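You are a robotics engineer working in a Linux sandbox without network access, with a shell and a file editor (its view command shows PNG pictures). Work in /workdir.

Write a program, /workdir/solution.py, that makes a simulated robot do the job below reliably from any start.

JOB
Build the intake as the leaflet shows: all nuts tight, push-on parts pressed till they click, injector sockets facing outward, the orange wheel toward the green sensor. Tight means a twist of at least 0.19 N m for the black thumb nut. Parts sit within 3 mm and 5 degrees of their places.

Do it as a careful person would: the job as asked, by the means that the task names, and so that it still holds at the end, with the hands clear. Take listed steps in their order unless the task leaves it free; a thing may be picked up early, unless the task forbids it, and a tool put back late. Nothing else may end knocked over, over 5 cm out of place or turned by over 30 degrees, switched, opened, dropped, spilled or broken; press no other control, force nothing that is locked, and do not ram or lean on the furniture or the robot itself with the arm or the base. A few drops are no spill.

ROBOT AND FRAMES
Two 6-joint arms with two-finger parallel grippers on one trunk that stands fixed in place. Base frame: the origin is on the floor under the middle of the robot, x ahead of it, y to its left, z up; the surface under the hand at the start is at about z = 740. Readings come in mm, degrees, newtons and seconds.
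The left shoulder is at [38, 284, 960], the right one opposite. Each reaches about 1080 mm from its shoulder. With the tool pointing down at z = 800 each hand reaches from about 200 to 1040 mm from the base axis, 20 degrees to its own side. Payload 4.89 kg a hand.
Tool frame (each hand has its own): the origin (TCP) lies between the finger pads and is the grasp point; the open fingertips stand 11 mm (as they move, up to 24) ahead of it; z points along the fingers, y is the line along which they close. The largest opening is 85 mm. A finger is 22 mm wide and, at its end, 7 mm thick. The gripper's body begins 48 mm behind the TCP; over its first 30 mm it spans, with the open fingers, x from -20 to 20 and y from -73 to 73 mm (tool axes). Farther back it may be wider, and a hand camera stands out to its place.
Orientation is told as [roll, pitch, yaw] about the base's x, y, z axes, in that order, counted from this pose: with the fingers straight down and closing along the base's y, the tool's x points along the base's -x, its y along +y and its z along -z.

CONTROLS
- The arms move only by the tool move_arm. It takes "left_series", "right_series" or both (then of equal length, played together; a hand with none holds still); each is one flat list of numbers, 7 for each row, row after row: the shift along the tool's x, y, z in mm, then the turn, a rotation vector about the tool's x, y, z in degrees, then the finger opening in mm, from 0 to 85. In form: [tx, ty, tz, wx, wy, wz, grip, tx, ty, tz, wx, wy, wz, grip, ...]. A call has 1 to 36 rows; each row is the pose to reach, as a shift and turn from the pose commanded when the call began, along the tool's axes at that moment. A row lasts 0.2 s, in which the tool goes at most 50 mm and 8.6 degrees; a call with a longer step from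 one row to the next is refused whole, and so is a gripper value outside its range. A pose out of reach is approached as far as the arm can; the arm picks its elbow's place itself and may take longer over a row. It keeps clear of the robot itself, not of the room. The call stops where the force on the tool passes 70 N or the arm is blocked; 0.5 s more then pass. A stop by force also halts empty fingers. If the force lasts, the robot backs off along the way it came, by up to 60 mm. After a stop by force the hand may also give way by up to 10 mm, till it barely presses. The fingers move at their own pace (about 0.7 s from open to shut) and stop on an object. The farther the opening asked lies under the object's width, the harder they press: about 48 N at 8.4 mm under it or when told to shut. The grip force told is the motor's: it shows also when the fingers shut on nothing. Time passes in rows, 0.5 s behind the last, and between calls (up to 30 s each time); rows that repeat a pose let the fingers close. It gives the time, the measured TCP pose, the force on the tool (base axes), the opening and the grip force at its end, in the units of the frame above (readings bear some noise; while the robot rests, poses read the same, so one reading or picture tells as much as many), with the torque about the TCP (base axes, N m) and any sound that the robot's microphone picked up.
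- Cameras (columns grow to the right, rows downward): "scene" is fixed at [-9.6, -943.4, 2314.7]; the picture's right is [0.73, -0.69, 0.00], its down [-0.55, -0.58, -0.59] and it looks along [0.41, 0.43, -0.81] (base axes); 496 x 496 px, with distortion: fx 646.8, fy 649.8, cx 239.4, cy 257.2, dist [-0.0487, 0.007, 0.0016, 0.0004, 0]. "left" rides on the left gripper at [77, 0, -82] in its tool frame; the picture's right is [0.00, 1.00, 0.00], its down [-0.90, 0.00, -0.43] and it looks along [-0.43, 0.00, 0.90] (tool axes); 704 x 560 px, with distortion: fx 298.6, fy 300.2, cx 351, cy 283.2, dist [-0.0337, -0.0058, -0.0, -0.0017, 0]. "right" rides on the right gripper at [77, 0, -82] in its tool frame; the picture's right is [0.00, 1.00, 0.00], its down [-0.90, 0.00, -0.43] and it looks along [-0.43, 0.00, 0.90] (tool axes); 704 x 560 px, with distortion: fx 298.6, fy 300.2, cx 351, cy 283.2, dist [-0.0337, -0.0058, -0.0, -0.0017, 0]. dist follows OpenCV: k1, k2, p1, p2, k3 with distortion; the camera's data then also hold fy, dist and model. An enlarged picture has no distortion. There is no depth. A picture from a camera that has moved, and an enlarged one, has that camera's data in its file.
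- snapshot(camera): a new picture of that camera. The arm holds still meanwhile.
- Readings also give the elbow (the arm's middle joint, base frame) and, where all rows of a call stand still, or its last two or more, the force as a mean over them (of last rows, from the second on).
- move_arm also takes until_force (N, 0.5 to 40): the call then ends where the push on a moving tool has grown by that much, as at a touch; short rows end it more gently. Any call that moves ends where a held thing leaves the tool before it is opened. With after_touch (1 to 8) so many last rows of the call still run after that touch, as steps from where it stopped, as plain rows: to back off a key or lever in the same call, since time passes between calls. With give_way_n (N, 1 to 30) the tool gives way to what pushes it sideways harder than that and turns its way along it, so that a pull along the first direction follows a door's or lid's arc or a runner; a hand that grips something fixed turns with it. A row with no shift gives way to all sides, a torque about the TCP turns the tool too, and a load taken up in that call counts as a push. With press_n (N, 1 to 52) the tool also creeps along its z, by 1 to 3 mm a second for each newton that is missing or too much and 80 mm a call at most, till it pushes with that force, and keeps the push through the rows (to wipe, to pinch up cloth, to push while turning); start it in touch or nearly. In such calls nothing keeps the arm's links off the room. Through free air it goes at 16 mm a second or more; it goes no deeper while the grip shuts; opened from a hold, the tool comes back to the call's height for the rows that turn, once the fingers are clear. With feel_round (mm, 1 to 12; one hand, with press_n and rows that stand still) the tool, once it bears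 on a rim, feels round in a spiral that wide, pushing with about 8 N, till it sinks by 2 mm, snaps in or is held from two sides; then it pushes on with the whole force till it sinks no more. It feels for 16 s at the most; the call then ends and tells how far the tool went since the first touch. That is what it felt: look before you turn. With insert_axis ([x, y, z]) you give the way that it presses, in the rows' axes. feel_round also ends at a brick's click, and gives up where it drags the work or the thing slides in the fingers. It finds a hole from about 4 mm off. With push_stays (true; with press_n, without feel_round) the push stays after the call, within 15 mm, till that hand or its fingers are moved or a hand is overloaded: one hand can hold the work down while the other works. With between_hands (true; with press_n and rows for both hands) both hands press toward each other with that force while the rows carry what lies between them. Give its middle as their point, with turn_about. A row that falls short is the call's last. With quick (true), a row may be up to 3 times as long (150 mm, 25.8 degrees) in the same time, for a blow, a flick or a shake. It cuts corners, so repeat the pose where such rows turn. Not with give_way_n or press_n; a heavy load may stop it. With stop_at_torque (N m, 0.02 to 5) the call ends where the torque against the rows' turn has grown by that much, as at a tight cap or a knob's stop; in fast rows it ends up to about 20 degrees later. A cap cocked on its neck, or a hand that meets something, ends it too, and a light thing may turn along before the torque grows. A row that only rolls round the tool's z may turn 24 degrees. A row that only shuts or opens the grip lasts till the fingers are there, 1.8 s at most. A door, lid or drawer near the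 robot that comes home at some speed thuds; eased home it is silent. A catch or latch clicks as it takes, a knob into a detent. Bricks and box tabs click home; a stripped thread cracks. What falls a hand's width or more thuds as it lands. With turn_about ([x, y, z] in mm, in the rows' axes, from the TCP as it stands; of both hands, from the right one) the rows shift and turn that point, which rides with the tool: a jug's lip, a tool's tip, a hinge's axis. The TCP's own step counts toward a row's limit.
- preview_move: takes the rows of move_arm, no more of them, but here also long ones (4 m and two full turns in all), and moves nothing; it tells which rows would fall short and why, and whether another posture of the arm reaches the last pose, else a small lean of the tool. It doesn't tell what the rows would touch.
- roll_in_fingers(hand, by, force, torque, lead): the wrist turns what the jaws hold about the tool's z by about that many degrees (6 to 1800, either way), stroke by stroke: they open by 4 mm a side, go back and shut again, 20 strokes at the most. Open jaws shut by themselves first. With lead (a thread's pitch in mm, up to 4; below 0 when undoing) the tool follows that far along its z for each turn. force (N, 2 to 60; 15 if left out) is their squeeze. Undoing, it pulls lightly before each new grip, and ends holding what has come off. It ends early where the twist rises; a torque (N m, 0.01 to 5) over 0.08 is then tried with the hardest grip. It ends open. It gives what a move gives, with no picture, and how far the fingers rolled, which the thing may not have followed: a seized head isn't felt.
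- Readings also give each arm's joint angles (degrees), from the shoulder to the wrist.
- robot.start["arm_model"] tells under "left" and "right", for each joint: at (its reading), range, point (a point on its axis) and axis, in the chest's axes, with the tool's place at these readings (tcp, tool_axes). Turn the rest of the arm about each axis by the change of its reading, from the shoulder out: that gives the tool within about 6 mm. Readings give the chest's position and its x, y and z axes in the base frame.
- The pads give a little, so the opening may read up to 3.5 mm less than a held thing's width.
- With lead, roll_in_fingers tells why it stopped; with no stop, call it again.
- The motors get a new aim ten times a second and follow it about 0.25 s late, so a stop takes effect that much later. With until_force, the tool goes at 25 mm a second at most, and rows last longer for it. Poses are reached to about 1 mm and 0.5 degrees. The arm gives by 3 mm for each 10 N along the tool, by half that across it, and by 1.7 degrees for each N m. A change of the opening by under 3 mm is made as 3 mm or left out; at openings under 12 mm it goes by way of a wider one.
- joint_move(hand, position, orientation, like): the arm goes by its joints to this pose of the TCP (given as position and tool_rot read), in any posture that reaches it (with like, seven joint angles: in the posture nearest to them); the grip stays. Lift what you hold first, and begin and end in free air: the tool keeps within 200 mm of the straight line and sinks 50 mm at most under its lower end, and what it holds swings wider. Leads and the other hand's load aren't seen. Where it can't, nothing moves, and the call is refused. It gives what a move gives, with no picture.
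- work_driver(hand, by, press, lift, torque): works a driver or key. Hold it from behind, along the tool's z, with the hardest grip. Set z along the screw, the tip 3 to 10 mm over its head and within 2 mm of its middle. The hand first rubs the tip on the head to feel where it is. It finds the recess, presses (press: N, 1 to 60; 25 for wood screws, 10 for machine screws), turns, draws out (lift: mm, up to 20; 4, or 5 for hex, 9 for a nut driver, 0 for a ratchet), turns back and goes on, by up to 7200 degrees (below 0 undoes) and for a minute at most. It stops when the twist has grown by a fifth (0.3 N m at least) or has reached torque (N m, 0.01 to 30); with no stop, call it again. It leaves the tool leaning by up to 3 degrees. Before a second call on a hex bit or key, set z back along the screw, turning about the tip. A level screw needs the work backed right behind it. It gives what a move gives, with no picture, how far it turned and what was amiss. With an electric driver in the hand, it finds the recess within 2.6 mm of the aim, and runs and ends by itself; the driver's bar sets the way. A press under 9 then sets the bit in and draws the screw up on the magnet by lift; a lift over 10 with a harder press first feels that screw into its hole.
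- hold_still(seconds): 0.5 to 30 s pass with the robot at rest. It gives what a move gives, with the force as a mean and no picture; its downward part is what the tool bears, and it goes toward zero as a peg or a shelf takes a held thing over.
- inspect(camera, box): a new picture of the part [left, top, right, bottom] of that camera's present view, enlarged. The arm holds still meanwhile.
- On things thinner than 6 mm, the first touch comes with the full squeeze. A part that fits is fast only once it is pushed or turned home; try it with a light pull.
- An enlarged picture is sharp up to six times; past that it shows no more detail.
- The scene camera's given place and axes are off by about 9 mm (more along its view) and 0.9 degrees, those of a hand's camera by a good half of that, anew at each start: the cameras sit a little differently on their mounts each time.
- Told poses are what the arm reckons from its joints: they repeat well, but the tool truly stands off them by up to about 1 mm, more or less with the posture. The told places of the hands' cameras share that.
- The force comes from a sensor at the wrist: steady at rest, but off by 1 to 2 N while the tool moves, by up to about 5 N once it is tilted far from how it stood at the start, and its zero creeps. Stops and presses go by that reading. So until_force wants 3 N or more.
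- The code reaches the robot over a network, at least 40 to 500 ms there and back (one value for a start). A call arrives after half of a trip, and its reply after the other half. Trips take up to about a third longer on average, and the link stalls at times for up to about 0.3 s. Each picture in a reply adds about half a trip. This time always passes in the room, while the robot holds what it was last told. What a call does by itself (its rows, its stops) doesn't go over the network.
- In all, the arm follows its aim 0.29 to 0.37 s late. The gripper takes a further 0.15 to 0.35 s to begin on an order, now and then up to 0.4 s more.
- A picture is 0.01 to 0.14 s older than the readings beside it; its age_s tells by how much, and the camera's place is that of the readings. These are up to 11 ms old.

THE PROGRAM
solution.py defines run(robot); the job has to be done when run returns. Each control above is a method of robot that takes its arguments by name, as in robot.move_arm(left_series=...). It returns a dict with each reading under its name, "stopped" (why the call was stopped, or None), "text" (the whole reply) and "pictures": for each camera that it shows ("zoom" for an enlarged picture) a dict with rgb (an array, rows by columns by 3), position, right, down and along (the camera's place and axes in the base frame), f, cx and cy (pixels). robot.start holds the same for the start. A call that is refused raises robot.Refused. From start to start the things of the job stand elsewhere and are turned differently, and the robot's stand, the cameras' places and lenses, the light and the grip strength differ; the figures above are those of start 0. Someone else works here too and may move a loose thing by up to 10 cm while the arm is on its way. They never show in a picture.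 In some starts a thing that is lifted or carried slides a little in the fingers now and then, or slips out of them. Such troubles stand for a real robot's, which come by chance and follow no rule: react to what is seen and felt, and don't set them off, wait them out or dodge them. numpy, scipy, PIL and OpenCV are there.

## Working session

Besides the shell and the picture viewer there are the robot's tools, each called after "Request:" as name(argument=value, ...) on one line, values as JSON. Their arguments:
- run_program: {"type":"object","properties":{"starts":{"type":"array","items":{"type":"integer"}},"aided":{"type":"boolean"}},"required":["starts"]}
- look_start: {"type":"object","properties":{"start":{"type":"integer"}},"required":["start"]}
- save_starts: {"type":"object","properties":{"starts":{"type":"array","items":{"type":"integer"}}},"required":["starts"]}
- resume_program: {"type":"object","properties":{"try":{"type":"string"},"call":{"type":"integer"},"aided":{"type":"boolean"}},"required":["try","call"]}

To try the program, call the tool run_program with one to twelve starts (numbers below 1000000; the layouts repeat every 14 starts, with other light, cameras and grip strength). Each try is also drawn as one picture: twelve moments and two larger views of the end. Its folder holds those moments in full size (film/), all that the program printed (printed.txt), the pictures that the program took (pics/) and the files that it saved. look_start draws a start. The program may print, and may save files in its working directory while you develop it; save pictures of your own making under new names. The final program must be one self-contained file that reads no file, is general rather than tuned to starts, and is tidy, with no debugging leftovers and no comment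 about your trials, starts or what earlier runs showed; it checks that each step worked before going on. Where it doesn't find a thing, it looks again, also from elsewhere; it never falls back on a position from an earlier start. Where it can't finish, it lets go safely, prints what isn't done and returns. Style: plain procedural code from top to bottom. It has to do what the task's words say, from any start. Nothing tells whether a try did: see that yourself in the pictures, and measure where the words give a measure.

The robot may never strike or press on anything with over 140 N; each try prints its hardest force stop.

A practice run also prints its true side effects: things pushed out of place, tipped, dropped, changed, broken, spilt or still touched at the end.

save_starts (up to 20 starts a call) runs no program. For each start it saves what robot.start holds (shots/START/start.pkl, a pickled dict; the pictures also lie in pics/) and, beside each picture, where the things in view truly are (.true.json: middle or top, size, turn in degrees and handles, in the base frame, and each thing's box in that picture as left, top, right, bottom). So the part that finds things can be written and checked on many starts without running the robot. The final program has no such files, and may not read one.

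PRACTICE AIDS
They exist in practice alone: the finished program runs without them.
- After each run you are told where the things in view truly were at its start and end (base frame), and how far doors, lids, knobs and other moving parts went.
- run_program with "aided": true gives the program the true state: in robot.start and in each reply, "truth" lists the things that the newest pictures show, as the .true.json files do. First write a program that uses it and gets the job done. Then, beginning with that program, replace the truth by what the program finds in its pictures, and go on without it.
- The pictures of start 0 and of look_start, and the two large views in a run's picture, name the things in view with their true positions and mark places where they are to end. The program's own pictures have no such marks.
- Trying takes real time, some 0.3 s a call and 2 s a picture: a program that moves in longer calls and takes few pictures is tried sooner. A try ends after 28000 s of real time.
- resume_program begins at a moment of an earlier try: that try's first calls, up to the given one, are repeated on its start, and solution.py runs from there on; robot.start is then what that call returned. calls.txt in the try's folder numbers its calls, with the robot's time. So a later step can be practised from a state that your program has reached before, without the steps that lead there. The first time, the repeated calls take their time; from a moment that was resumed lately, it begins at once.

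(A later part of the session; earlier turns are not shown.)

```bash
cd /workdir && cat src/30_arm.py src/40_vision.py
```

```text
# ---------------------------------------------------------------- the arms

world = {}
DOWN = np.diag([-1.0, 1, -1])
JOINT_LOW, JOINT_HIGH = np.array([[-160, -90, 8, -58, 15, -170], [160, 105, 156, 265, 165, 170]])
BALL_RADII = np.array([65, 65, 60, 50, 50, 55, 55, 55, 55, 35, 70, 45])


class Trouble(Exception):
    """A step did not work."""


def dot(a, b):
    return (a * b).sum(-1)


def swung(ahead, pitch):
    return ahead * np.sin(pitch)[..., None] + Z * np.cos(pitch)[..., None]


def joints_for(hand, T):
    """The joint angles for tool poses; the elbow reads zero where a pose is out of reach."""
    side, x, z = hand['side'], T[..., :3, 0], T[..., :3, 2]
    wrist = T[..., :3, 3] - 242 * z - hand['shoulder']
    pan = np.arctan2(wrist[..., 1], wrist[..., 0]) + side * np.arcsin(134 / norm(wrist[..., :2], axis=-1).clip(134))
    ahead = np.stack([np.cos(pan), np.sin(pan), 0 * pan], -1)
    across = np.cross(Z, ahead)
    link = unit(np.cross(z, across))
    out, up = dot(wrist - 100 * link, ahead), (wrist - 100 * link)[..., 2]
    elbow = np.arccos(np.clip((out ** 2 + up ** 2 - 425 ** 2 - 392 ** 2) / (2 * 425 * 392), -1, 1))
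    lift = np.arctan2(out, up) - np.arctan2(392 * np.sin(elbow), 425 + 392 * np.cos(elbow))
    return np.degrees(np.stack([-side * pan, lift, elbow, lift + elbow + np.arctan2(link[..., 2], dot(link, ahead)),
                                np.arccos(np.clip(-side * dot(z, across), -1, 1)),
                                np.arctan2(side * dot(x, np.cross(z, link)), -dot(x, link))], -1))


def arm_at(hand, joints):
    """The tool poses for joint angles, and the centres of the balls that stand for the arm."""
    side, (pan, lift, elbow, bend, swing, roll) = hand['side'], np.radians(joints).T
    ahead = np.stack([np.cos(pan), -side * np.sin(pan), 0 * pan], -1)
    inward = -side * np.cross(Z, ahead)
    knee = hand['shoulder'] + 425 * swung(ahead, lift)
    forearm, link = 392 * swung(ahead, lift + elbow), swung(ahead, lift + elbow - bend + np.pi / 2)
    wrist = knee + forearm + 134 * inward + 100 * link
    z = side * np.cross(link, inward) * np.sin(swing)[..., None] + inward * np.cos(swing)[..., None]
    x = side * np.cross(z, link) * np.sin(roll)[..., None] - link * np.cos(roll)[..., None]
    balls = [(hand['shoulder'] + knee) / 2 + 138 * inward, knee + 138 * inward, knee, knee + 0.4 * forearm,
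             knee + 0.7 * forearm, knee + forearm, wrist - 100 * link, wrist, wrist + 100 * z,
             wrist + 148 * z + 83 * x, wrist + 180 * z, wrist + 235 * z]
    return pose(wrist + 242 * z, np.stack([x, np.cross(z, x), z], -1)), np.stack(balls, -2)


def in_range(joints, slack=0):
    return ((joints > JOINT_LOW - slack) & (joints < JOINT_HIGH + slack)).all(-1)


def arm_balls(hand, T):
    return arm_at(hand, joints_for(hand, T))[1]


def arm_gap(a, b, count=len(BALL_RADII)):
    """The least distance between two arms, by their first `count` balls."""
    gaps = norm(a[..., :, None, :] - b[..., None, :, :], axis=-1) - BALL_RADII[:, None] - BALL_RADII
    gaps[..., count:, count:] = np.inf
    return gaps.min((-1, -2))


def other(hand):
    return next(h for h in world['hands'] if h is not hand)


def take_readings(reply):
    world['clicks'] += 'snap' in (reply.get('heard') or '')
    for hand in world['hands']:
        name = hand['name']
        axes = Rotation.from_euler('xyz', reply[name + '_tool_rot'], degrees=True).as_matrix() @ DOWN
        hand.update(tool=pose(reply[name + '_position'], axes), opening=reply[name + '_gripper_width'],
                    squeeze=reply[name + '_grip_force'], force=np.array(reply.get(name + '_mean force') or reply[name + '_contact_force']))
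    return reply


def has_lost(hand):
    return hand['held'] is not None and (hand['opening'] < hand['width'] - 8 or hand['squeeze'] < 5)


def between(A, B, shares):
    shares = np.asarray(shares)[..., None]
    return pose(A[:3, 3] + shares * (B - A)[:3, 3], A[:3, :3] @ rot(shares * rotvec(inv(A) @ B)))


def line(A, B, step=30):
    """Rows along the straight way from one pose to another."""
    count = int(max(norm((B - A)[:3, 3]) / step, norm(rotvec(inv(A) @ B)) / 7)) + 1
    return between(A, B, np.arange(1, count + 1) / count)


def joint_way(hand, A, B, step):
    """Rows along which all joints turn evenly from one pose to another."""
    poses = arm_at(hand, np.linspace(joints_for(hand, A), joints_for(hand, B), 400))[0]
    steps = inv(poses[:-1]) @ poses[1:]
    rows = np.cumsum(np.maximum(norm(steps[:, :3, 3], axis=1) / step, norm(rotvec(steps), axis=1) / 7))
    return np.concatenate([poses[np.searchsorted(rows, np.arange(1, rows[-1]))], [B]])


def send(hand, poses, **options):
    """Play poses as rows. Gives the reason if the robot stopped on the way."""
    for start in range(0, len(poses), 24):
        batch = np.array(poses[start:start + 24])
        steps = inv(hand['aim']) @ batch
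        rows = np.c_[steps[:, :3, 3], rotvec(steps), np.full(len(steps), hand['grip'])]
        reply = take_readings(world['robot'].move_arm(**{hand['name'] + '_series': rows.ravel().tolist()}, **options))
        hand['aim'] = hand['tool'] if reply['stopped'] else batch[-1]
        if has_lost(hand):
            raise Trouble(f'the {hand["held"]["kind"]} slipped out')
        if reply['stopped']:
            return reply['stopped']
    return None


def glide(hand, poses):
    """Move through free air, and bring the reckoned aim in line with the readings."""
    length = norm((poses[-1] - hand['aim'])[:3, 3]) + 3 * norm(rotvec(inv(hand['aim']) @ poses[-1]))
    stopped = send(hand, [*poses, poses[-1]])
    miss = norm((hand['tool'] - poses[-1])[:3, 3])
    hand['aim'] = between(hand['aim'], hand['tool'], min(1, 0.35 + length / 200 + (miss > 3)))
    if stopped or miss > 15:
        raise Trouble(f'the {hand["name"]} arm did not get through: {stopped}')


def move_straight(hand, T, step=20):
    try:
        glide(hand, line(hand['aim'], T, step))
    except Trouble as trouble:
        if 'left the tool' not in str(trouble):
            raise
        glide(hand, line(hand['aim'], T, step))


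def feel_to(hand, T, force):
    """Move slowly towards a pose. Tells whether the hand touched something on the way."""
    return send(hand, line(hand['aim'], T, 4), until_force=force) is not None


def feel_down(hand, T, force):
    """Move slowly towards a pose till a touch holds the hand up. Gives the way that is left."""
    left = np.inf
    while feel_to(hand, T, force):
        before, left = left, norm((hand['tool'] - T)[:3, 3])
        if left < 2 or left > before - 1.5:
            return left
    return 0


def set_grip(hand, opening):
    if abs(opening - hand['grip']) > 0.5:
        hand['grip'] = float(np.clip(opening, 0, 85))
        send(hand, [hand['aim']] * 5)
# ---------------------------------------------------------------- vision

CAMERA = pose([76.7, 0, -82], rot(-25.55 * Y) @ rot(90 * Z))

# Each shade as log(red / green), log(blue / green) and log(brightness), all against the table's wood.
SHADES = {
    'wood': (0, 0, 0), 'shadow': (0.02, -0.03, -0.45), 'dark': (-0.07, 0.19, -1.15), 'slate': (-0.1, 0.22, -0.5),
    'steel': (-0.09, 0.19, -0.1), 'white': (-0.07, 0.16, 0.3), 'red': (0.95, 0.1, -0.3), 'maroon': (0.9, 0.2, -1),
    'blue': (-0.45, 0.72, -0.3), 'green': (-0.65, -0.3, -0.45), 'yellow': (0.13, -0.8, 0), 'orange': (0.5, -0.7, -0.25),
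    'brass': (0.02, -0.36, -0.4), 'felt': (-0.36, -0.03, -0.2), 'chrome': (-0.1, 0.22, -0.5),
    'mirror': (-0.09, 0.19, -0.1),
}
SHADE_POINTS = np.array(list(SHADES.values()), np.float32) * np.float32([1, 1, 0.3])
UNSEEN = len(SHADES)
AGREEMENT = 2 * np.exp(-((SHADE_POINTS[:, None] - SHADE_POINTS) ** 2).sum(2) / 0.1) - 1
AGREEMENT[:, :2] = -1, -0.7
AGREEMENT[-2:, :2] = (-0.6, 0.4), (0, 0.3)
AGREEMENT = np.c_[AGREEMENT, np.zeros(UNSEEN)]
BARE = np.r_[1, 1, np.full(UNSEEN - 2, -1), 0]


def make_view(picture, hand):
    """A picture without distortion, with the poses of its camera and of the tool."""
    rgb, f, centre = picture['rgb'], picture['f'], np.array([picture['cx'], picture['cy']])
    if picture.get('dist') is not None:
        given, wanted = (np.array([[f, 0, centre[0]], [0, fy, centre[1]], [0, 0, 1]]) for fy in (picture['fy'], f))
        rgb = cv2.undistort(rgb, given, np.array(picture['dist'], float), None, wanted)
    axes = Rotation.from_matrix(np.column_stack([picture[k] for k in ('right', 'down', 'along')])).as_matrix()
    tool = pose(picture['position'], axes) @ inv(CAMERA)
    return dict(rgb=rgb, f=f, centre=centre, camera=tool @ hand['mount'], tool=tool, grippers=[])


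def project(view, points):
    local = (points - view['camera'][:3, 3]) @ view['camera'][:3, :3]
    return local[..., :2] * (view['f'] / np.maximum(local[..., 2:], 1)) + view['centre']


def inside(view, pixels, margin=0):
    return ((pixels >= margin) & (pixels < np.subtract(view['rgb'].shape[1::-1], margin))).all(-1)


def lookup(view, image, points):
    """The values of an image with an UNSEEN border at the pixels of the points."""
    pixels = project(view, points) + 0.5
    rows, columns = (np.clip(pixels[..., 1 - k], 0, image.shape[k] - 1).astype(int) for k in (0, 1))
    return image[rows, columns]


def blot_out(view, image, solids, T, margin):
    """Mark as UNSEEN what the solids cover."""
    for piece in solids:
        points = apply(T, np.vstack(piece['rings']))
        if ((points - view['camera'][:3, 3]) @ view['camera'][:3, 2]).min() > 10:
            hull = cv2.convexHull(project(view, points).round().astype(np.int32))
            cv2.fillConvexPoly(image, hull, UNSEEN)
            cv2.polylines(image, [hull], True, UNSEEN, 2 * margin + 1)


def shades(view):
    """The shade of each pixel; UNSEEN at the border and on the grippers."""
    if 'shades' not in view:
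        logs = np.log(cv2.blur(view['rgb'], (3, 3)).astype(np.float32) + 2)
        r, g, b = logs[::4, ::4].reshape(-1, 3).T
        wooden = (abs(r - g - 0.19) < 0.15) & (abs(g - b - 0.38) < 0.17) & (g > 4.2)
        if wooden.mean() > 0.03:
            world['wood'] = np.median(np.c_[r, g, b][wooden], axis=0)
        r, g, b = cv2.split(logs - world['wood'])
        features = np.dstack([r - g, b - g, 0.3 * np.maximum(np.maximum(r, g), b)])
        image = (features @ SHADE_POINTS.T - (SHADE_POINTS ** 2).sum(1) / 2).argmax(2).astype(np.uint8)
        image[:2] = image[-2:] = image[:, :2] = image[:, -2:] = UNSEEN
        for solids, T in view['grippers']:
            blot_out(view, image, solids, T, 3)
        view['shades'] = image
    return view['shades']


def unexplained(view, known):
    """The shades of a view without the things that are known."""
    image = shades(view).copy()
    for thing in known:
        blot_out(view, image, model(thing['kind'])['solids'], thing['pose'], 1)
    return image


def off_colour(view, known):
    """The shades of a view without the pixels that have the colour of a known thing at its place."""
    image, seen = shades(view).copy(), shades(view)
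    for colour, agreement in zip(SHADES, AGREEMENT):
        covered = np.zeros_like(image)
        for thing in known:
            blot_out(view, covered, [p for p in model(thing['kind'])['solids'] if p['colour'] == colour], thing['pose'], 1)
        image[(covered == UNSEEN) & (agreement[seen] > 0.3)] = UNSEEN
    return image


def colour_scores(kind, poses, views, images):
    """For each pose, how well the thing's colours and the bare table around it match: -1 to 1."""
    m = model(kind)
    centres = (poses @ np.r_[m['centre'], 1])[:, :3]
    sums = np.zeros((4, len(poses)))
    for view, image in zip(views, images):
        shown = np.flatnonzero(inside(view, project(view, centres), -40))
        for i in np.array_split(shown, 1 + len(shown) // 1000):
            way = view['camera'][:3, 3] - centres[i]
            near = np.minimum(1.5, 350 / norm(way, axis=1)) ** 2
            way = np.einsum('nij,ni->nj', poses[i, :3, :3], unit(way))
            shade = lookup(view, image, apply(poses[i], m['spots']))
            facing = np.maximum(way @ m['normals'].T, 0)
            weight = facing * (shade != UNSEEN) * (near / facing.sum(1))[:, None]
            sums[:2, i] += (weight * AGREEMENT[m['colours'], shade]).sum(1), weight.sum(1)
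            shade = lookup(view, image, apply(poses[i], m['halo']))
            weight = (abs(way @ m['outward'].T) < 0.3) * (shade != UNSEEN) * near[:, None] / 21
            sums[2:, i] += (weight * BARE[shade]).sum(1), weight.sum(1)
    seen = sums[1] / (sums[1] + 0.2)
    return seen * (0.7 * sums[0] / (sums[1] + 1e-6) + 0.3 * sums[2] / (sums[3] + 0.1))


def same_pose(kind, A, B, mm, degrees):
    centre = np.r_[model(kind)['centre'], 1]
    turned = angle(A[..., :3, 2], B[..., :3, 2])
    if kind not in ROUND:
        spun = angle(A[..., :3, 0], B[..., :3, 0])
        turned = np.maximum(turned, np.minimum(spun, 180 - spun) if kind in ('grey sensor', 'holder') else spun)
    return (norm((A - B) @ centre, axis=-1) < mm) & (turned < degrees)


def places_on_table(step):
    (x0, y0), (x1, y1) = world['table']
    return np.stack(np.meshgrid(np.arange(x0, x1, step), np.arange(y0, y1, step), TABLE), -1).reshape(-1, 3)


def colour_search(kind, views, images, allowed, rests, count, per_place):
    """The best-matching different poses of a thing at rest on the table, with their scores."""
    m = model(kind)
    step = 2.5 + m['radius'] / 20
    main = list(SHADES).index('yellow') if kind == 'injector' else np.bincount(m['colours']).argmax()
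    places = places_on_table(step)
    places = places[allowed(places)]
    probes = places + apply(rests[0], m['centre'])
    votes, voters = np.zeros((2, len(places)))
    for view, image in zip(views, images):
        mask = cv2.morphologyEx((AGREEMENT[main][image] > 0.3).astype(np.uint8), cv2.MORPH_OPEN, np.ones((3, 3)))
        width = int(view['f'] / 350 * (4 + (25 if 'trumpet' in kind else m['radius'] / 5)))
        seen = lookup(view, image, probes) != UNSEEN
        votes += seen * lookup(view, cv2.dilate(mask, np.ones((width, width))), probes)
        voters += seen
    places = places[(votes > 0.5 * voters) | (voters < (kind == 'leaflet'))]
    symmetric = [kind in ROUND and abs(rest[2, 2]) > 0.99 for rest in rests]
    turned = np.concatenate([pairs(spins(360 if s else 12 if step > 5 else 20), r) for r, s in zip(rests, symmetric)])
    poses = pairs(pose(places), turned[turned[:, 0, 0] > 0.85] if kind == 'leaflet' else turned)
    scores = colour_scores(kind, poses, views, images)
    found, random = [], np.random.default_rng(0)
    while len(poses) and len(found) < count:
        T = poses[scores.argmax()]
        crowded = sum(same_pose(kind, earlier, T, m['radius'], 181) for _, earlier in found) + 1 >= per_place
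        kept = ~same_pose(kind, poses, T, *((m['radius'], 181) if crowded else (2.5 * step, 45)))
        poses, scores = poses[kept], scores[kept]
        for scale in (1, 0.6, 0.3):
            jitter = np.r_[[[0, 0, 0]], random.uniform(-scale, scale, (60, 3))]
            centre = apply(T, m['centre'])
            tried = pose(centre + jitter * [step, step, 0], rot(12 * jitter[:, 2:] * Z)) @ pose(-centre) @ T
            tried_scores = colour_scores(kind, tried, views, images)
            T = tried[tried_scores.argmax()]
        found.append((tried_scores.max(), T))
    return found


def visible_edges(m, T, view, known):
    """The edge samples of a model that a view shows."""
    eye, edges = view['camera'][:3, 3], m['edges']
    way = apply(inv(T), eye) - edges[:, 0]
    a, b, bend = ((u * v).sum(1) for u, v in ((way, edges[:, 2]), (way, edges[:, 3]), (edges[:, 2], edges[:, 3])))
    edges = edges[(a * b < 0) | ((a > 0) & (b > 0) & ((bend < 0.8) | (bend > 0.99999)))]
    edges = edges[inside(view, project(view, apply(T, edges[:, 0])), 8)]
    edges = edges[::1 + len(edges) // 900]
    for solids, at in [(m['solids'], T)] + view['grippers'] + [(model(t['kind'])['solids'], t['pose']) for t in known]:
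        edges = edges[~hidden(solids, apply(inv(at) @ T, edges[:, 0]), apply(inv(at), eye))]
    return edges


def tone(view):
    if 'tone' not in view:
        view['tone'] = cv2.GaussianBlur(np.sqrt(view['rgb'].astype(np.float32)), (0, 0), 0.8)
    return view['tone']


def edge_scores(edges, poses, view, tolerance):
    """For each pose, how well the edges lie on edges of the picture that run the same way."""
    u, v = (cv2.Sobel(tone(view), -1, k, 1 - k, scale=1 / 8) for k in (1, 0))
    u, v = (cv2.transform(product, np.ones((1, 3))) for product in (u * u - v * v, 2 * u * v))
    size = cv2.magnitude(u, v) + 1e-6
    size /= np.minimum(np.sqrt(size) / 0.4, 1)
    blur = 0.5 + tolerance * view['f'] / norm(apply(poses[0], edges[0, 0]) - view['camera'][:3, 3])
    field = cv2.GaussianBlur(cv2.merge([u / size, v / size]), (0, 0), blur).view(np.complex64)[..., 0]
    scores = []
    for batch in np.array_split(poses, 1 + len(poses) // 1000):
        points = apply(batch, edges[:, 0])
        way = (project(view, apply(batch, edges[:, 0] + 0.1 * edges[:, 1])) - project(view, points)) @ [1, 1j]
        scores.append(-(lookup(view, field, points) * way.conj() / way).real.mean(1))
    return np.concatenate(scores)


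def edge_offsets(view, points, directions, reach):
    """The direction across each edge, how far along it the picture has an edge, and how clearly."""
    rays = points - view['camera'][:3, 3]
    across = unit(np.cross(directions, rays))
    pixels = project(view, points)
    normal = (project(view, points + 0.1 * across) - pixels) * 10
    scale = norm(normal, axis=1)
    normal /= scale[:, None]
    half = max(3.0, reach * np.median(scale))
    stride = max(0.5, half / 20)
    s = np.arange(-half - 2 * stride, half + 2.1 * stride, stride)
    line = pixels[:, None] + s[:, None] * normal[:, None]
    profile = sum(cv2.remap(tone(view), (line + k * normal[:, None, ::-1] * [1, -1]).astype(np.float32), None,
                            cv2.INTER_LINEAR, borderMode=cv2.BORDER_REPLICATE) for k in (-2, 0, 2)) / 3
    slope = norm(profile[:, 2:] - profile[:, :-2], axis=2) / max(1, stride)
    before, middle, after, s = slope[:, :-2], slope[:, 1:-1], slope[:, 2:], s[2:-2]
    merit = (middle > before) * (middle >= after) * np.minimum(middle, 0.5) * np.exp(-1.5 * (s / half) ** 2)
    best = np.arange(len(points)), merit.argmax(1)
    peak = (before - after)[best] / np.minimum((before - 2 * middle + after)[best], -1e-6) / 2
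    offset = s[best[1]] + stride * np.clip(peak, -1, 1)
    return across, offset / scale, np.clip(middle[best] / 0.4, 0, 1) * (merit[best] > 0.08), scale


def descend(m, T, expected, give, axes, views, edges, reaches):
    """Move a pose onto the edges in the views, held near the expected one; gives it and its quality."""
    frame = np.kron(np.eye(2), axes)
    stiffness = frame @ np.diag(np.asarray(give, float) ** -2) @ frame.T
    count = max(40, sum(len(e) for e in edges))
    for reach in reaches:
        centre = apply(T, m['centre'])
        drift = np.r_[centre - apply(expected, m['centre']), rotvec(T[:3, :3] @ expected[:3, :3].T)]
        normal, right, quality = stiffness.copy(), -stiffness @ drift, 0
        for view, samples in zip(views, edges):
            if len(samples):
                points = apply(T, samples[:, 0])
                across, offset, strength, scale = edge_offsets(view, points, samples[:, 1] @ T[:3, :3].T, reach)
                rows = np.c_[across, np.radians(np.cross(points - centre, across))]
                weight = 700 / count * strength / (1 + (offset / np.maximum(0.4 * reach, 0.6 / scale)) ** 2)
                normal += rows.T @ (rows * weight[:, None])
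                right += rows.T @ (offset * weight)
                quality += (strength * np.exp(-(offset / np.maximum(0.35, 0.9 / scale)) ** 2)).sum() / count
        step = np.linalg.solve(normal, right)
        T = pose(centre + step[:3], rot(step[3:])) @ pose(-centre) @ T
    return T, quality


def fit_edges(m, expected, views, give, known=(), axes=np.eye(3), count=0, tolerance=0.5):
    """The pose that fits the edges best, and the share of edges that it matches.

    `give` tells how far the thing may have shifted and turned, along and about `axes`. Besides the
    expected pose, `count` poses within twice that range are tried; one has to be right to the `tolerance`.
    """
    edges = [visible_edges(m, expected, view, known) for view in views]
    starts = [expected]
    if count:
        moves = np.random.default_rng(0).uniform(-2, 2, (count, 6)) * give @ np.kron(np.eye(2), axes.T)
        centre = apply(expected, m['centre'])
        poses = pose(centre + moves[:, :3], rot(moves[:, 3:])) @ pose(-centre) @ expected
        scores = np.zeros(count)
        for view, samples in zip(views, edges):
            if len(samples) > 10:
                scores += len(samples) * edge_scores(samples[::1 + len(samples) // 120], poses, view, tolerance)
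        starts += list(poses[np.argsort(-scores)[:6]])
    few = [e[::1 + len(e) // 250] for e in edges]
    rough = [descend(m, T, expected, give, axes, views, few, np.geomspace(4 * tolerance, 0.8, 4)) for T in starts]
    T = max(rough, key=lambda fit: fit[1])[0]
    edges = [visible_edges(m, T, view, known) for view in views]
    return descend(m, T, expected, give, axes, views, edges, (1, 0.7, 0.6, 0.5))


def fit_spin(m, T, view, known):
    """Turn a part about its axis till its socket or wheel lies on the edges in the view, and fit it anew."""
    mark = dict(m, edges=edge_samples(m['solids'][-1:], 0.5), centre=m['solids'][-1]['centre'] * Z)
    T = fit_edges(mark, T, [view], (0.15, 0.15, 0.15, 0.05, 0.05, 8), known, T[:3, :3], 200, 0.4)[0]
    return fit_edges(m, T, [view], (0.2, 0.2, 0.2, 0.1, 0.1, 1.5), known, T[:3, :3])


def fit_likely(kind, expected, view, narrow, wide, known=(), axes=np.eye(3), **changes):
    """Fit a part that is likely close to the expected pose; a pose farther off has to match clearly better."""
    m, spin = dict(model(kind), **changes), 7 if kind in MARKED else 0.4
    close, far = (fit_edges(m, expected, [view], (*give, spin), known, axes, count)
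                  for give, count in ((narrow, 1500), (wide, 12000)))
    T, quality = far if far[1] > close[1] + 0.1 else close
    return fit_spin(m, T, view, known) if kind in MARKED else (T, quality)


def camera_mount(view, opening, give, count):
    """Where the camera truly sits on its hand, from a picture of the finger pads."""
    pads, eye = pad_pieces(opening), view['camera']
    m = dict(solids=pads, edges=edge_samples([p for p in pads if p['radius'] > 15], 0.5), centre=CAMERA[:3, 3])
    T, quality = fit_edges(m, view['tool'], [view], (give, give, 1.8 * give, 0.25, 0.25, 0.25), (), eye[:3, :3], count)
    return inv(T) @ eye, quality
```

```bash
cd /workdir && cat src/45_finding.py src/55_looking.py
```

```text
# ---------------------------------------------------------------- finding the things

KIT = {'base': 1, 'leaflet': 1, 'cover': 1, 'holder': 1, 'rail': 1, 'blue trumpet': 2, 'filter': 1, 'injector': 4,
       'green sensor': 1, 'restrictor': 1, 'throttle': 1, 'silver trumpet': 2, 'grey sensor': 1, 'nut': 4}
LEAST_MERIT = {'base': 0.75, 'leaflet': 0.6, 'injector': 0.55, 'throttle': 0.7}
GOOD_FIT = 0.5


def find_table(views):
    """The lowest and highest x and y of the table top, as far as the views show it."""
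    grid = np.stack(np.meshgrid(np.arange(250, 1400, 5.0), np.arange(-1100, 1100, 5.0), TABLE, indexing='ij'), -1)[:, :, 0]
    seen = np.array([lookup(view, shades(view), grid) for view in views])
    wood = ((seen == 0).sum(0) > 0.3 * (seen != UNSEEN).sum(0)).astype(np.uint8)
    labels = cv2.connectedComponents(cv2.morphologyEx(wood, cv2.MORPH_OPEN, np.ones((5, 5))))[1]
    top = grid[(labels > 0) & (np.bincount(labels.ravel())[labels] > 1500)][:, :2]
    return np.percentile(top, [0.2, 99.8], axis=0)


def on_table(points, margin=0):
    low, high = world['table']
    return ((points[..., :2] > low + margin) & (points[..., :2] < high - margin)).all(-1)


def others(thing=None):
    """The things that are not in a hand, but for one."""
    return [t for t in world['things'] if t is not thing and not t.get('hand')]


def centre_of(thing):
    return apply(thing['pose'], model(thing['kind'])['centre'])


def overlap(kind, T, known):
    """How deep a thing at this pose would stand in the known things."""
    m = model(kind)
    points, centre = apply(T, m['spots']), apply(T, m['centre'])
    near = [t for t in known if norm(centre_of(t) - centre) < m['radius'] + model(t['kind'])['radius']]
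    return max([depth_in(model(t['kind'])['solids'], apply(inv(t['pose']), points)).max() for t in near], default=-1)


def nearest_views(views, kind, T, count):
    """The views that show the most of a thing."""
    points = apply(T, model(kind)['spots'])
    detail = [np.mean(lookup(view, shades(view), points) != UNSEEN) * view['f'] / norm(view['camera'][:3, 3] - T[:3, 3])
              for view in views]
    return [views[i] for i in np.argsort(detail)[::-1][:count] if detail[i] > 0.05]


def on_the_table(kind, T):
    return shifted(T, (TABLE - apply(T, model(kind)['corners'])[:, 2].min()) * Z)


def at_rest(kind, T):
    """Whether a pose is one in which a thing can rest on the bare table."""
    m = model(kind)
    ups = m['rests'][:, 2, :3]
    off = abs(angle(ups, Z) - angle(T[2, :3], Z)) if kind in ROUND else angle(ups, T[2, :3])
    return off.min() < 12 and abs(apply(T, m['corners'])[:, 2].min() - TABLE) < 1


def fit_resting(kind, T, views, known, shift):
    """Fit a thing that rests on the table and lies within about twice `shift` of a pose."""
    m, tilt = model(kind), 0.05 if abs(T[2, 2]) > 0.999 else 3 if kind == 'injector' else 0.7
    for size in (shift, max(1, shift / 4)):
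        give = size, size, 0.1, tilt, tilt, min(8, 100 * size / m['radius'])
        T, quality = fit_edges(m, on_the_table(kind, T), views, give, known, count=600, tolerance=max(0.5, size / 4))
    return on_the_table(kind, T), quality


def fit_perched(kind, T, views, known, shift):
    """Fit a thing that may be tilted any way, at any height."""
    m = model(kind)
    for size in (shift, max(0.7, shift / 3)):
        give = [size] * 3 + [min(8, 100 * size / m['radius'])] * 3
        T, quality = fit_edges(m, T, views, give, known, count=3000, tolerance=max(0.5, size / 3))
    return T, quality


def fit_leaflet(T, views):
    """Shift and turn the leaflet till the rim of its front divides the paper from the wood."""
    slope = np.linspace(0, 1, 12)[:, None] * [152, 0, 263]
    rim = np.vstack([np.linspace(-213, 213, 24)[:, None] * Y, slope + 213 * Y, slope - 213 * Y])
    outward = np.repeat([-X, Y, -Y], [24, 12, 12], axis=0)
    for size in (90, 40, 15, 5):
        moves = np.random.default_rng(0).uniform(-size, size, (600, 3))
        poses = T @ pose(moves * [0.4, 1, 0], rot(moves[:, 2:] / 7 * Z))
        T = poses[np.argmax(sum(np.sign(gap) * BARE[lookup(view, shades(view), apply(poses, rim + gap * size * outward))].sum(1)
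                                for view in views for gap in (-0.5, -0.15, 0.15, 0.5)))]
    return T


def ranked(kind, guesses, views, images, known, fit=fit_resting):
    """Fit guessed poses by their edges. Gives (merit, share of edges matched, pose) for each, the likeliest first."""
    found = []
    for T in guesses:
        best = nearest_views(views, kind, T, 3)
        if best:
            T, quality = fit(kind, T, best, known, 2 + model(kind)['radius'] / 35)
            score = colour_scores(kind, T[None], views, images)[0]
            found.append((score + quality - np.clip(overlap(kind, T, known) - 3, 0, 10) / 10, quality, T))
    return best_first(found)


def best_first(found):
    return sorted(found, key=lambda item: -item[0])


def search(kind, views, known, rests, count):
    """Where things of a kind may lie on the table."""
    images = [unexplained(view, known) for view in views]
    guesses = colour_search(kind, views, images, on_table, rests, count, 3)
    return ranked(kind, [T for score, T in guesses if score > 0.25], views, images, known)


def search_near(thing, views, known, reach):
    """How a thing may lie on the table close to where it was, trying each way in which it can rest."""
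    kind, centre = thing['kind'], centre_of(thing)
    images = [unexplained(view, known) for view in views]
    guesses = []
    for rest in model(kind)['rests']:
        count = 1 if kind in ROUND and abs(rest[2, 2]) > 0.99 else 7 if kind == 'nut' else 3
        guesses += colour_search(kind, views, images, lambda p: norm((p - centre)[:, :2], axis=1) < reach, [rest], count, count)
    least = max([0.25] + [score - 0.22 for score, _ in guesses])
    guesses = [thing['pose']] * int(at_rest(kind, thing['pose'])) + [T for score, T in guesses if score > least]
    return ranked(kind, guesses, views, images, known)


def settled(kind, places, turns, heights):
    """The poses in which a thing, so turned and with its centre over these places, touches what lies below."""
    m = model(kind)
    poses = pose(places * [1, 1, 0], turns) @ pose(-m['centre'])
    points = apply(poses, np.vstack([m['spots'], m['tips']]))
    return shifted(poses, (np.maximum(height_at(heights, points), TABLE) - points[..., 2]).max(1)[:, None] * Z)


def search_perched(thing, views, known, reach):
    """How a thing may lie close to where it was if it is tilted any way, or lies on other things."""
    kind, m, random = thing['kind'], model(thing['kind']), np.random.default_rng()
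    heights, images = height_map(known), [off_colour(view, known) for view in views]
    count = int(np.clip(400 * (reach / m['radius']) ** 2, 6000, 30000))
    places = centre_of(thing) + random.uniform(-reach, reach, (count, 3))
    turns = Rotation.random(count).as_matrix()
    turns[::2] = rot(random.uniform(0, 360, (count, 1))[::2] * Z) @ random.choice(m['rests'], count)[::2, :3, :3]
    for spread in (1, 0.6, 0.35, 0.2, 0.1):
        poses = np.concatenate([settled(kind, places[i], turns[i], heights) for i in np.array_split(range(len(places)), 10)])
        scores = colour_scores(kind, poses, views, images)
        kept = []
        while len(kept) < (100 if spread > 0.1 else 12) and scores.max() > -1:
            kept.append(poses[scores.argmax()])
            rivals = same_pose(kind, np.array(kept), kept[-1], m['radius'], 181).sum() >= (20 if spread > 0.1 else 6)
            scores[same_pose(kind, poses, kept[-1], *((m['radius'], 181) if rivals else (m['radius'] / 3, 30)))] = -1
        moves = random.normal(0, spread, (2, 30, len(kept), 3)) * (np.arange(30) > 0)[:, None, None]
        places = (apply(np.array(kept), m['centre'][None])[:, 0] + moves[0] * m['radius'] / 4).reshape(-1, 3)
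        turns = rot(25 * moves[1].reshape(-1, 3)) @ np.tile(np.array(kept)[:, :3, :3], (30, 1, 1))
    return ranked(kind, [thing['pose']] + kept, views, images, known, fit_perched)
# ---------------------------------------------------------------- looking around

def travel(hand, goal):
    rows = plan_way(hand, goal)
    if rows is None:
        raise Trouble(f'the {hand["name"]} arm has no free way')
    glide(hand, rows)


def park(hand):
    goal = pose([440, 560 * hand['side'], TABLE + 330], DOWN)
    if norm((goal - hand['aim'])[:3, 3]) > 20:
        travel(hand, goal)


def take_view(hand, point=None, radius=0):
    """A picture from a hand's camera: all of it, or enlarged round a point."""
    if point is None:
        picture = world['robot'].snapshot(camera=hand['name'])['pictures'][hand['name']]
    else:
        lens, (x, y, z) = hand['lens'], apply(inv(hand['tool'] @ hand['mount']), point)
        size = np.array(lens['rgb'].shape[1::-1])
        half = size / size[1] * np.clip(lens['f'] * radius / max(z, 1), size[1] / 12, size[1] / 2)
        middle = np.clip(lens['f'] * np.array([x, y]) / max(z, 1) + [lens['cx'], lens['cy']], half, size - half)
        box = [int(v) for v in (*(middle - half), *(middle + half))]
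        picture = world['robot'].inspect(camera=hand['name'], box=box)['pictures']['zoom']
    view, second = make_view(picture, hand), other(hand)
    view['grippers'] = [(gripper_pieces(round(min(85, hand['opening']))), view['tool']),
                        (gripper_pieces(round(min(85, second['opening']))) + WRIST_PIECES, second['tool'])]
    return view


def calibrate(hand):
    """Find the camera's true place on the hand, at a narrow and at a wide opening of the fingers."""
    for _ in range(3):
        hand['mount'], qualities = CAMERA, []
        for opening, give, count in ((20, 4.5, 20000), (85, 0.4, 0)):
            set_grip(hand, opening)
            view = take_view(hand, apply(hand['tool'], 5 * Z), 50)
            hand['mount'], quality = camera_mount(dict(view, grippers=[]), min(85, hand['opening']), give, count)
            qualities.append(quality)
        if min(qualities) > 0.62:
            break
        move_straight(hand, shifted(hand['aim'], 40 * X))


def go_and_see(hands, points, distance, near=None, earlier=()):
    """Bring a camera to where it has the points in plain sight, and give its hand.

    If it can, it stays `near` a tool pose, or looks from another side than the `earlier` views did.
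    """
    middle = points.mean(0)
    turns = pairs(np.concatenate([[np.eye(4)], pairs(spins(45), turn([[20, 0, 0], [35, 0, 0]]))]), spins(30) @ pose(R=DOWN))
    rays = apply(CAMERA, distance * unit([[0, 0, 1], [0, -0.4, 1]]))
    poses = pose(middle) @ pairs(turns, pose(-rays))
    sights = (poses @ CAMERA)[:, :3, 3] - middle
    cost = 3 + ((angle(sights, Z) - 55 * bool(earlier)) / 25) ** 2 + (lean(poses) / 30) ** 2
    for view in earlier:
        cost += 10 * (angle(sights, view['camera'][:3, 3] - middle) < 45)
    if near is not None:
        close = np.array([shifted(near @ pose(-back * Z), up * Z) for back in (55, 85) for up in (10, 40)])
        cost = np.r_[np.arange(4) / 4, cost + norm(rotvec(inv(near) @ poses), axis=1) / 60]
        poses = np.concatenate([close, poses])
    heights, choices = widened(height_map(others()), 12), []
    for hand in hands:
        costs = cost + stance_cost(hand, poses, 0)
        free = [i for i in np.argsort(costs)[:150] if costs[i] < np.inf
                and clear_of(heights, apply(poses[i], hand_points(round(hand['grip']))), 8).all()]
        for i in free[:25]:
            eye = (poses[i] @ CAMERA)[:3, 3]
            covered = np.any([hidden(model(t['kind'])['solids'], apply(inv(t['pose']), points), apply(inv(t['pose']), eye))
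                              for t in others() if norm(centre_of(t) - middle) > 8] + [points[:, 2] < 0], axis=0)
            choices.append((costs[i] + 15 * covered.mean(), hand, poses[i]))
    for _, hand, T in sorted(choices, key=lambda choice: choice[0])[:8]:
        park(other(hand))
        rows = plan_way(hand, T)
        if rows:
            glide(hand, rows)
            return hand
    return None


def overview():
    """Pictures of the whole table from above."""
    views = []
    for hand in world['hands']:
        park(other(hand))
        set_grip(hand, 85)
        for x, y in ((520, 130), (780, 130), (800, 480), (520, 480)):
            travel(hand, pose([x, y * hand['side'], TABLE + 310], DOWN))
            views.append(take_view(hand))
    return views


def views_of(places, distance=230):
    views = []
    for place in places:
        hand = go_and_see(world['hands'], place + np.array([[0, -40, 0], [0, 0, 0], [0, 40, 0]]), distance)
        views += [take_view(hand)] if hand else []
    return views


def missing(kind):
    return KIT[kind] - sum(thing['kind'] == kind for thing in world['things'])


def add_things(kinds, views, rests=slice(None)):
    """Search the views for the things of these kinds that are still missing."""
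    for kind in filter(missing, kinds):
        for merit, _, T in search(kind, views, others(), model(kind)['rests'][rests], 3 * missing(kind) + 2):
            if missing(kind) and merit > LEAST_MERIT.get(kind, 0.8) and overlap(kind, T, others()) < 5:
                if not any(same_pose(kind, T, t['pose'], 16, 181) for t in world['things'] if t['kind'] == kind):
                    world['things'].append(dict(kind=kind, pose=T, loose=kind != 'base'))


def thing_of(kind):
    return next((thing for thing in world['things'] if thing['kind'] == kind), None)


def survey():
    """Find the table and all that lies on it; what the base hides is seen from behind it."""
    views = overview()
    world['table'] = find_table(views)
    add_things(list(KIT)[:5], views, slice(1))
    base = thing_of('base')
    if not base:
        raise Trouble('the base is not to be seen')
    views += views_of(apply(base['pose'], [[65, y, 5] for y in (140, 0, -140)]))
    base['pose'] = fit_resting('base', base['pose'], nearest_views(views, 'base', base['pose'], 4), others(base), 3)[0]
    leaflet = thing_of('leaflet')
    if leaflet:
        leaflet['pose'] = fit_leaflet(leaflet['pose'], views)
    for kind in KIT:
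        add_things([kind], views, slice({'injector': 6, 'grey sensor': 2}.get(kind, 1)))
    add_things(KIT, views)
    for kind in filter(missing, KIT):
        check_doubtful(kind, search(kind, views, others(), model(kind)['rests'], 5))


def check_doubtful(kind, found):
    """Have a close look at what might be a missing thing."""
    for merit, _, T in found[:3]:
        if missing(kind) and merit > 0.4 and overlap(kind, T, others()) < 8:
            thing = dict(kind=kind, pose=T, loose=True)
            world['things'].append(thing)
            if not examine(thing):
                remove(thing)


def look_for(kind):
    """Search again for a missing thing: where it was last, all over the table, then closer and from other sides."""
    (x0, y0), (x1, y1) = world['table']
    wanted, lost, views = missing(kind), world['lost'].get(kind), []
    if lost:
        for _ in range(2):
            place = np.r_[centre_of(lost)[:2], TABLE + 20]
            hand = go_and_see(world['hands'], place + 60 * np.array([X, Y, -X, -Y]), 260, earlier=views)
            views += [take_view(hand)] if hand else []
        add_things([kind], views)
        if missing(kind) == wanted and views:
            found = best_first(search_near(lost, views, others(), 150) + search_perched(lost, views, others(), 130))
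            check_doubtful(kind, [item for k, item in enumerate(found)
                                  if not any(same_pose(kind, item[2], T, 20, 181) for _, _, T in found[:k])])
    for x in (None, x0 + 480, x0 + 290, x0 + 100):
        if missing(kind) == wanted:
            views = views_of([np.array([x, y, TABLE]) for y in np.linspace(y0 + 150, y1 - 150, 5)], 280) if x else overview()
            add_things([kind], views)
    world['searches in vain'][kind] = (world['searches in vain'].get(kind, 0) + 1) * (missing(kind) == wanted)


def look_for_missing():
    for kind in KIT:
        while missing(kind) and world['searches in vain'].get(kind, 0) < 2:
            look_for(kind)


def remove(thing):
    world['things'] = [t for t in world['things'] if t is not thing]


def lose(thing):
    remove(thing)
    world['lost'][thing['kind']] = thing


def is_gone(thing, view):
    """Whether a view shows clearly that a thing is no longer at its place on the table."""
    image = unexplained(view, others(thing))
    seen = np.mean(lookup(view, image, apply(thing['pose'], model(thing['kind'])['spots'])) != UNSEEN)
    poses = shifted(thing['pose'], np.array(list(itertools.product((-3, 0, 3), (-3, 0, 3), (0,)))))
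    return (seen > 0.8 and norm(centre_of(thing) - view['camera'][:3, 3]) < 380
            and colour_scores(thing['kind'], poses, [view], [image]).max() < 0.05)


def note_changes(view, skipped=None):
    """Follow the loose things that have been moved."""
    for thing in others(skipped):
        if thing['loose'] and thing['kind'] != 'leaflet' and is_gone(thing, view):
            found = search_near(thing, [view], others(thing), 130)
            if found and found[0][0] > LEAST_MERIT.get(thing['kind'], 0.8):
                thing['pose'] = found[0][2]
            else:
                lose(thing)


def examine(thing, leg=None):
    """Go and measure a loose thing from close by, from more sides while in doubt. Tells whether it was found."""
    kind, m, views, looks = thing['kind'], model(thing['kind']), [], 0
    hand, near = (leg['hand'], thing['pose'] @ leg['hold']) if leg else (None, None)
    for _ in range(6):
        before, target = centre_of(thing), (apply(thing['pose'], m['spots'][:30]), 150 + m['radius'] / 2, near, views)
        hand = hand and go_and_see([hand], *target) or go_and_see(world['hands'], *target)
        if not hand:
            break
        wide, near, looks = take_view(hand), None, looks + 1
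        note_changes(wide, thing)
        views += [take_view(hand, before, m['radius'] + 22), wide][:1 + (m['radius'] > 60)]
        known = others(thing)
        found = search_near(thing, views, known, 18)
        if not found or found[0][1] < GOOD_FIT:
            moved = [item for item in search_near(thing, [wide], known, 130) if not same_pose(kind, item[2], thing['pose'], 20, 181)]
            found = best_first(found + moved + (search_perched(thing, views, known, 25) if looks > 1 else []))
        if found and found[0][0] > LEAST_MERIT.get(kind, 0.8):
            merit, quality, thing['pose'] = found[0]
            rival = max([0] + [other_merit for other_merit, _, T in found if not same_pose(kind, T, thing['pose'], 5, 20)])
            if norm(centre_of(thing) - before) > 20:
                views, looks = [], 0
            elif quality > GOOD_FIT and merit > rival + 0.15 or looks >= 3:
                fit = fit_resting if at_rest(kind, thing['pose']) else fit_perched
                thing['pose'] = fit(kind, thing['pose'], views, known, 1)[0]
                return True
        elif looks >= 2:
            break
    return False
```

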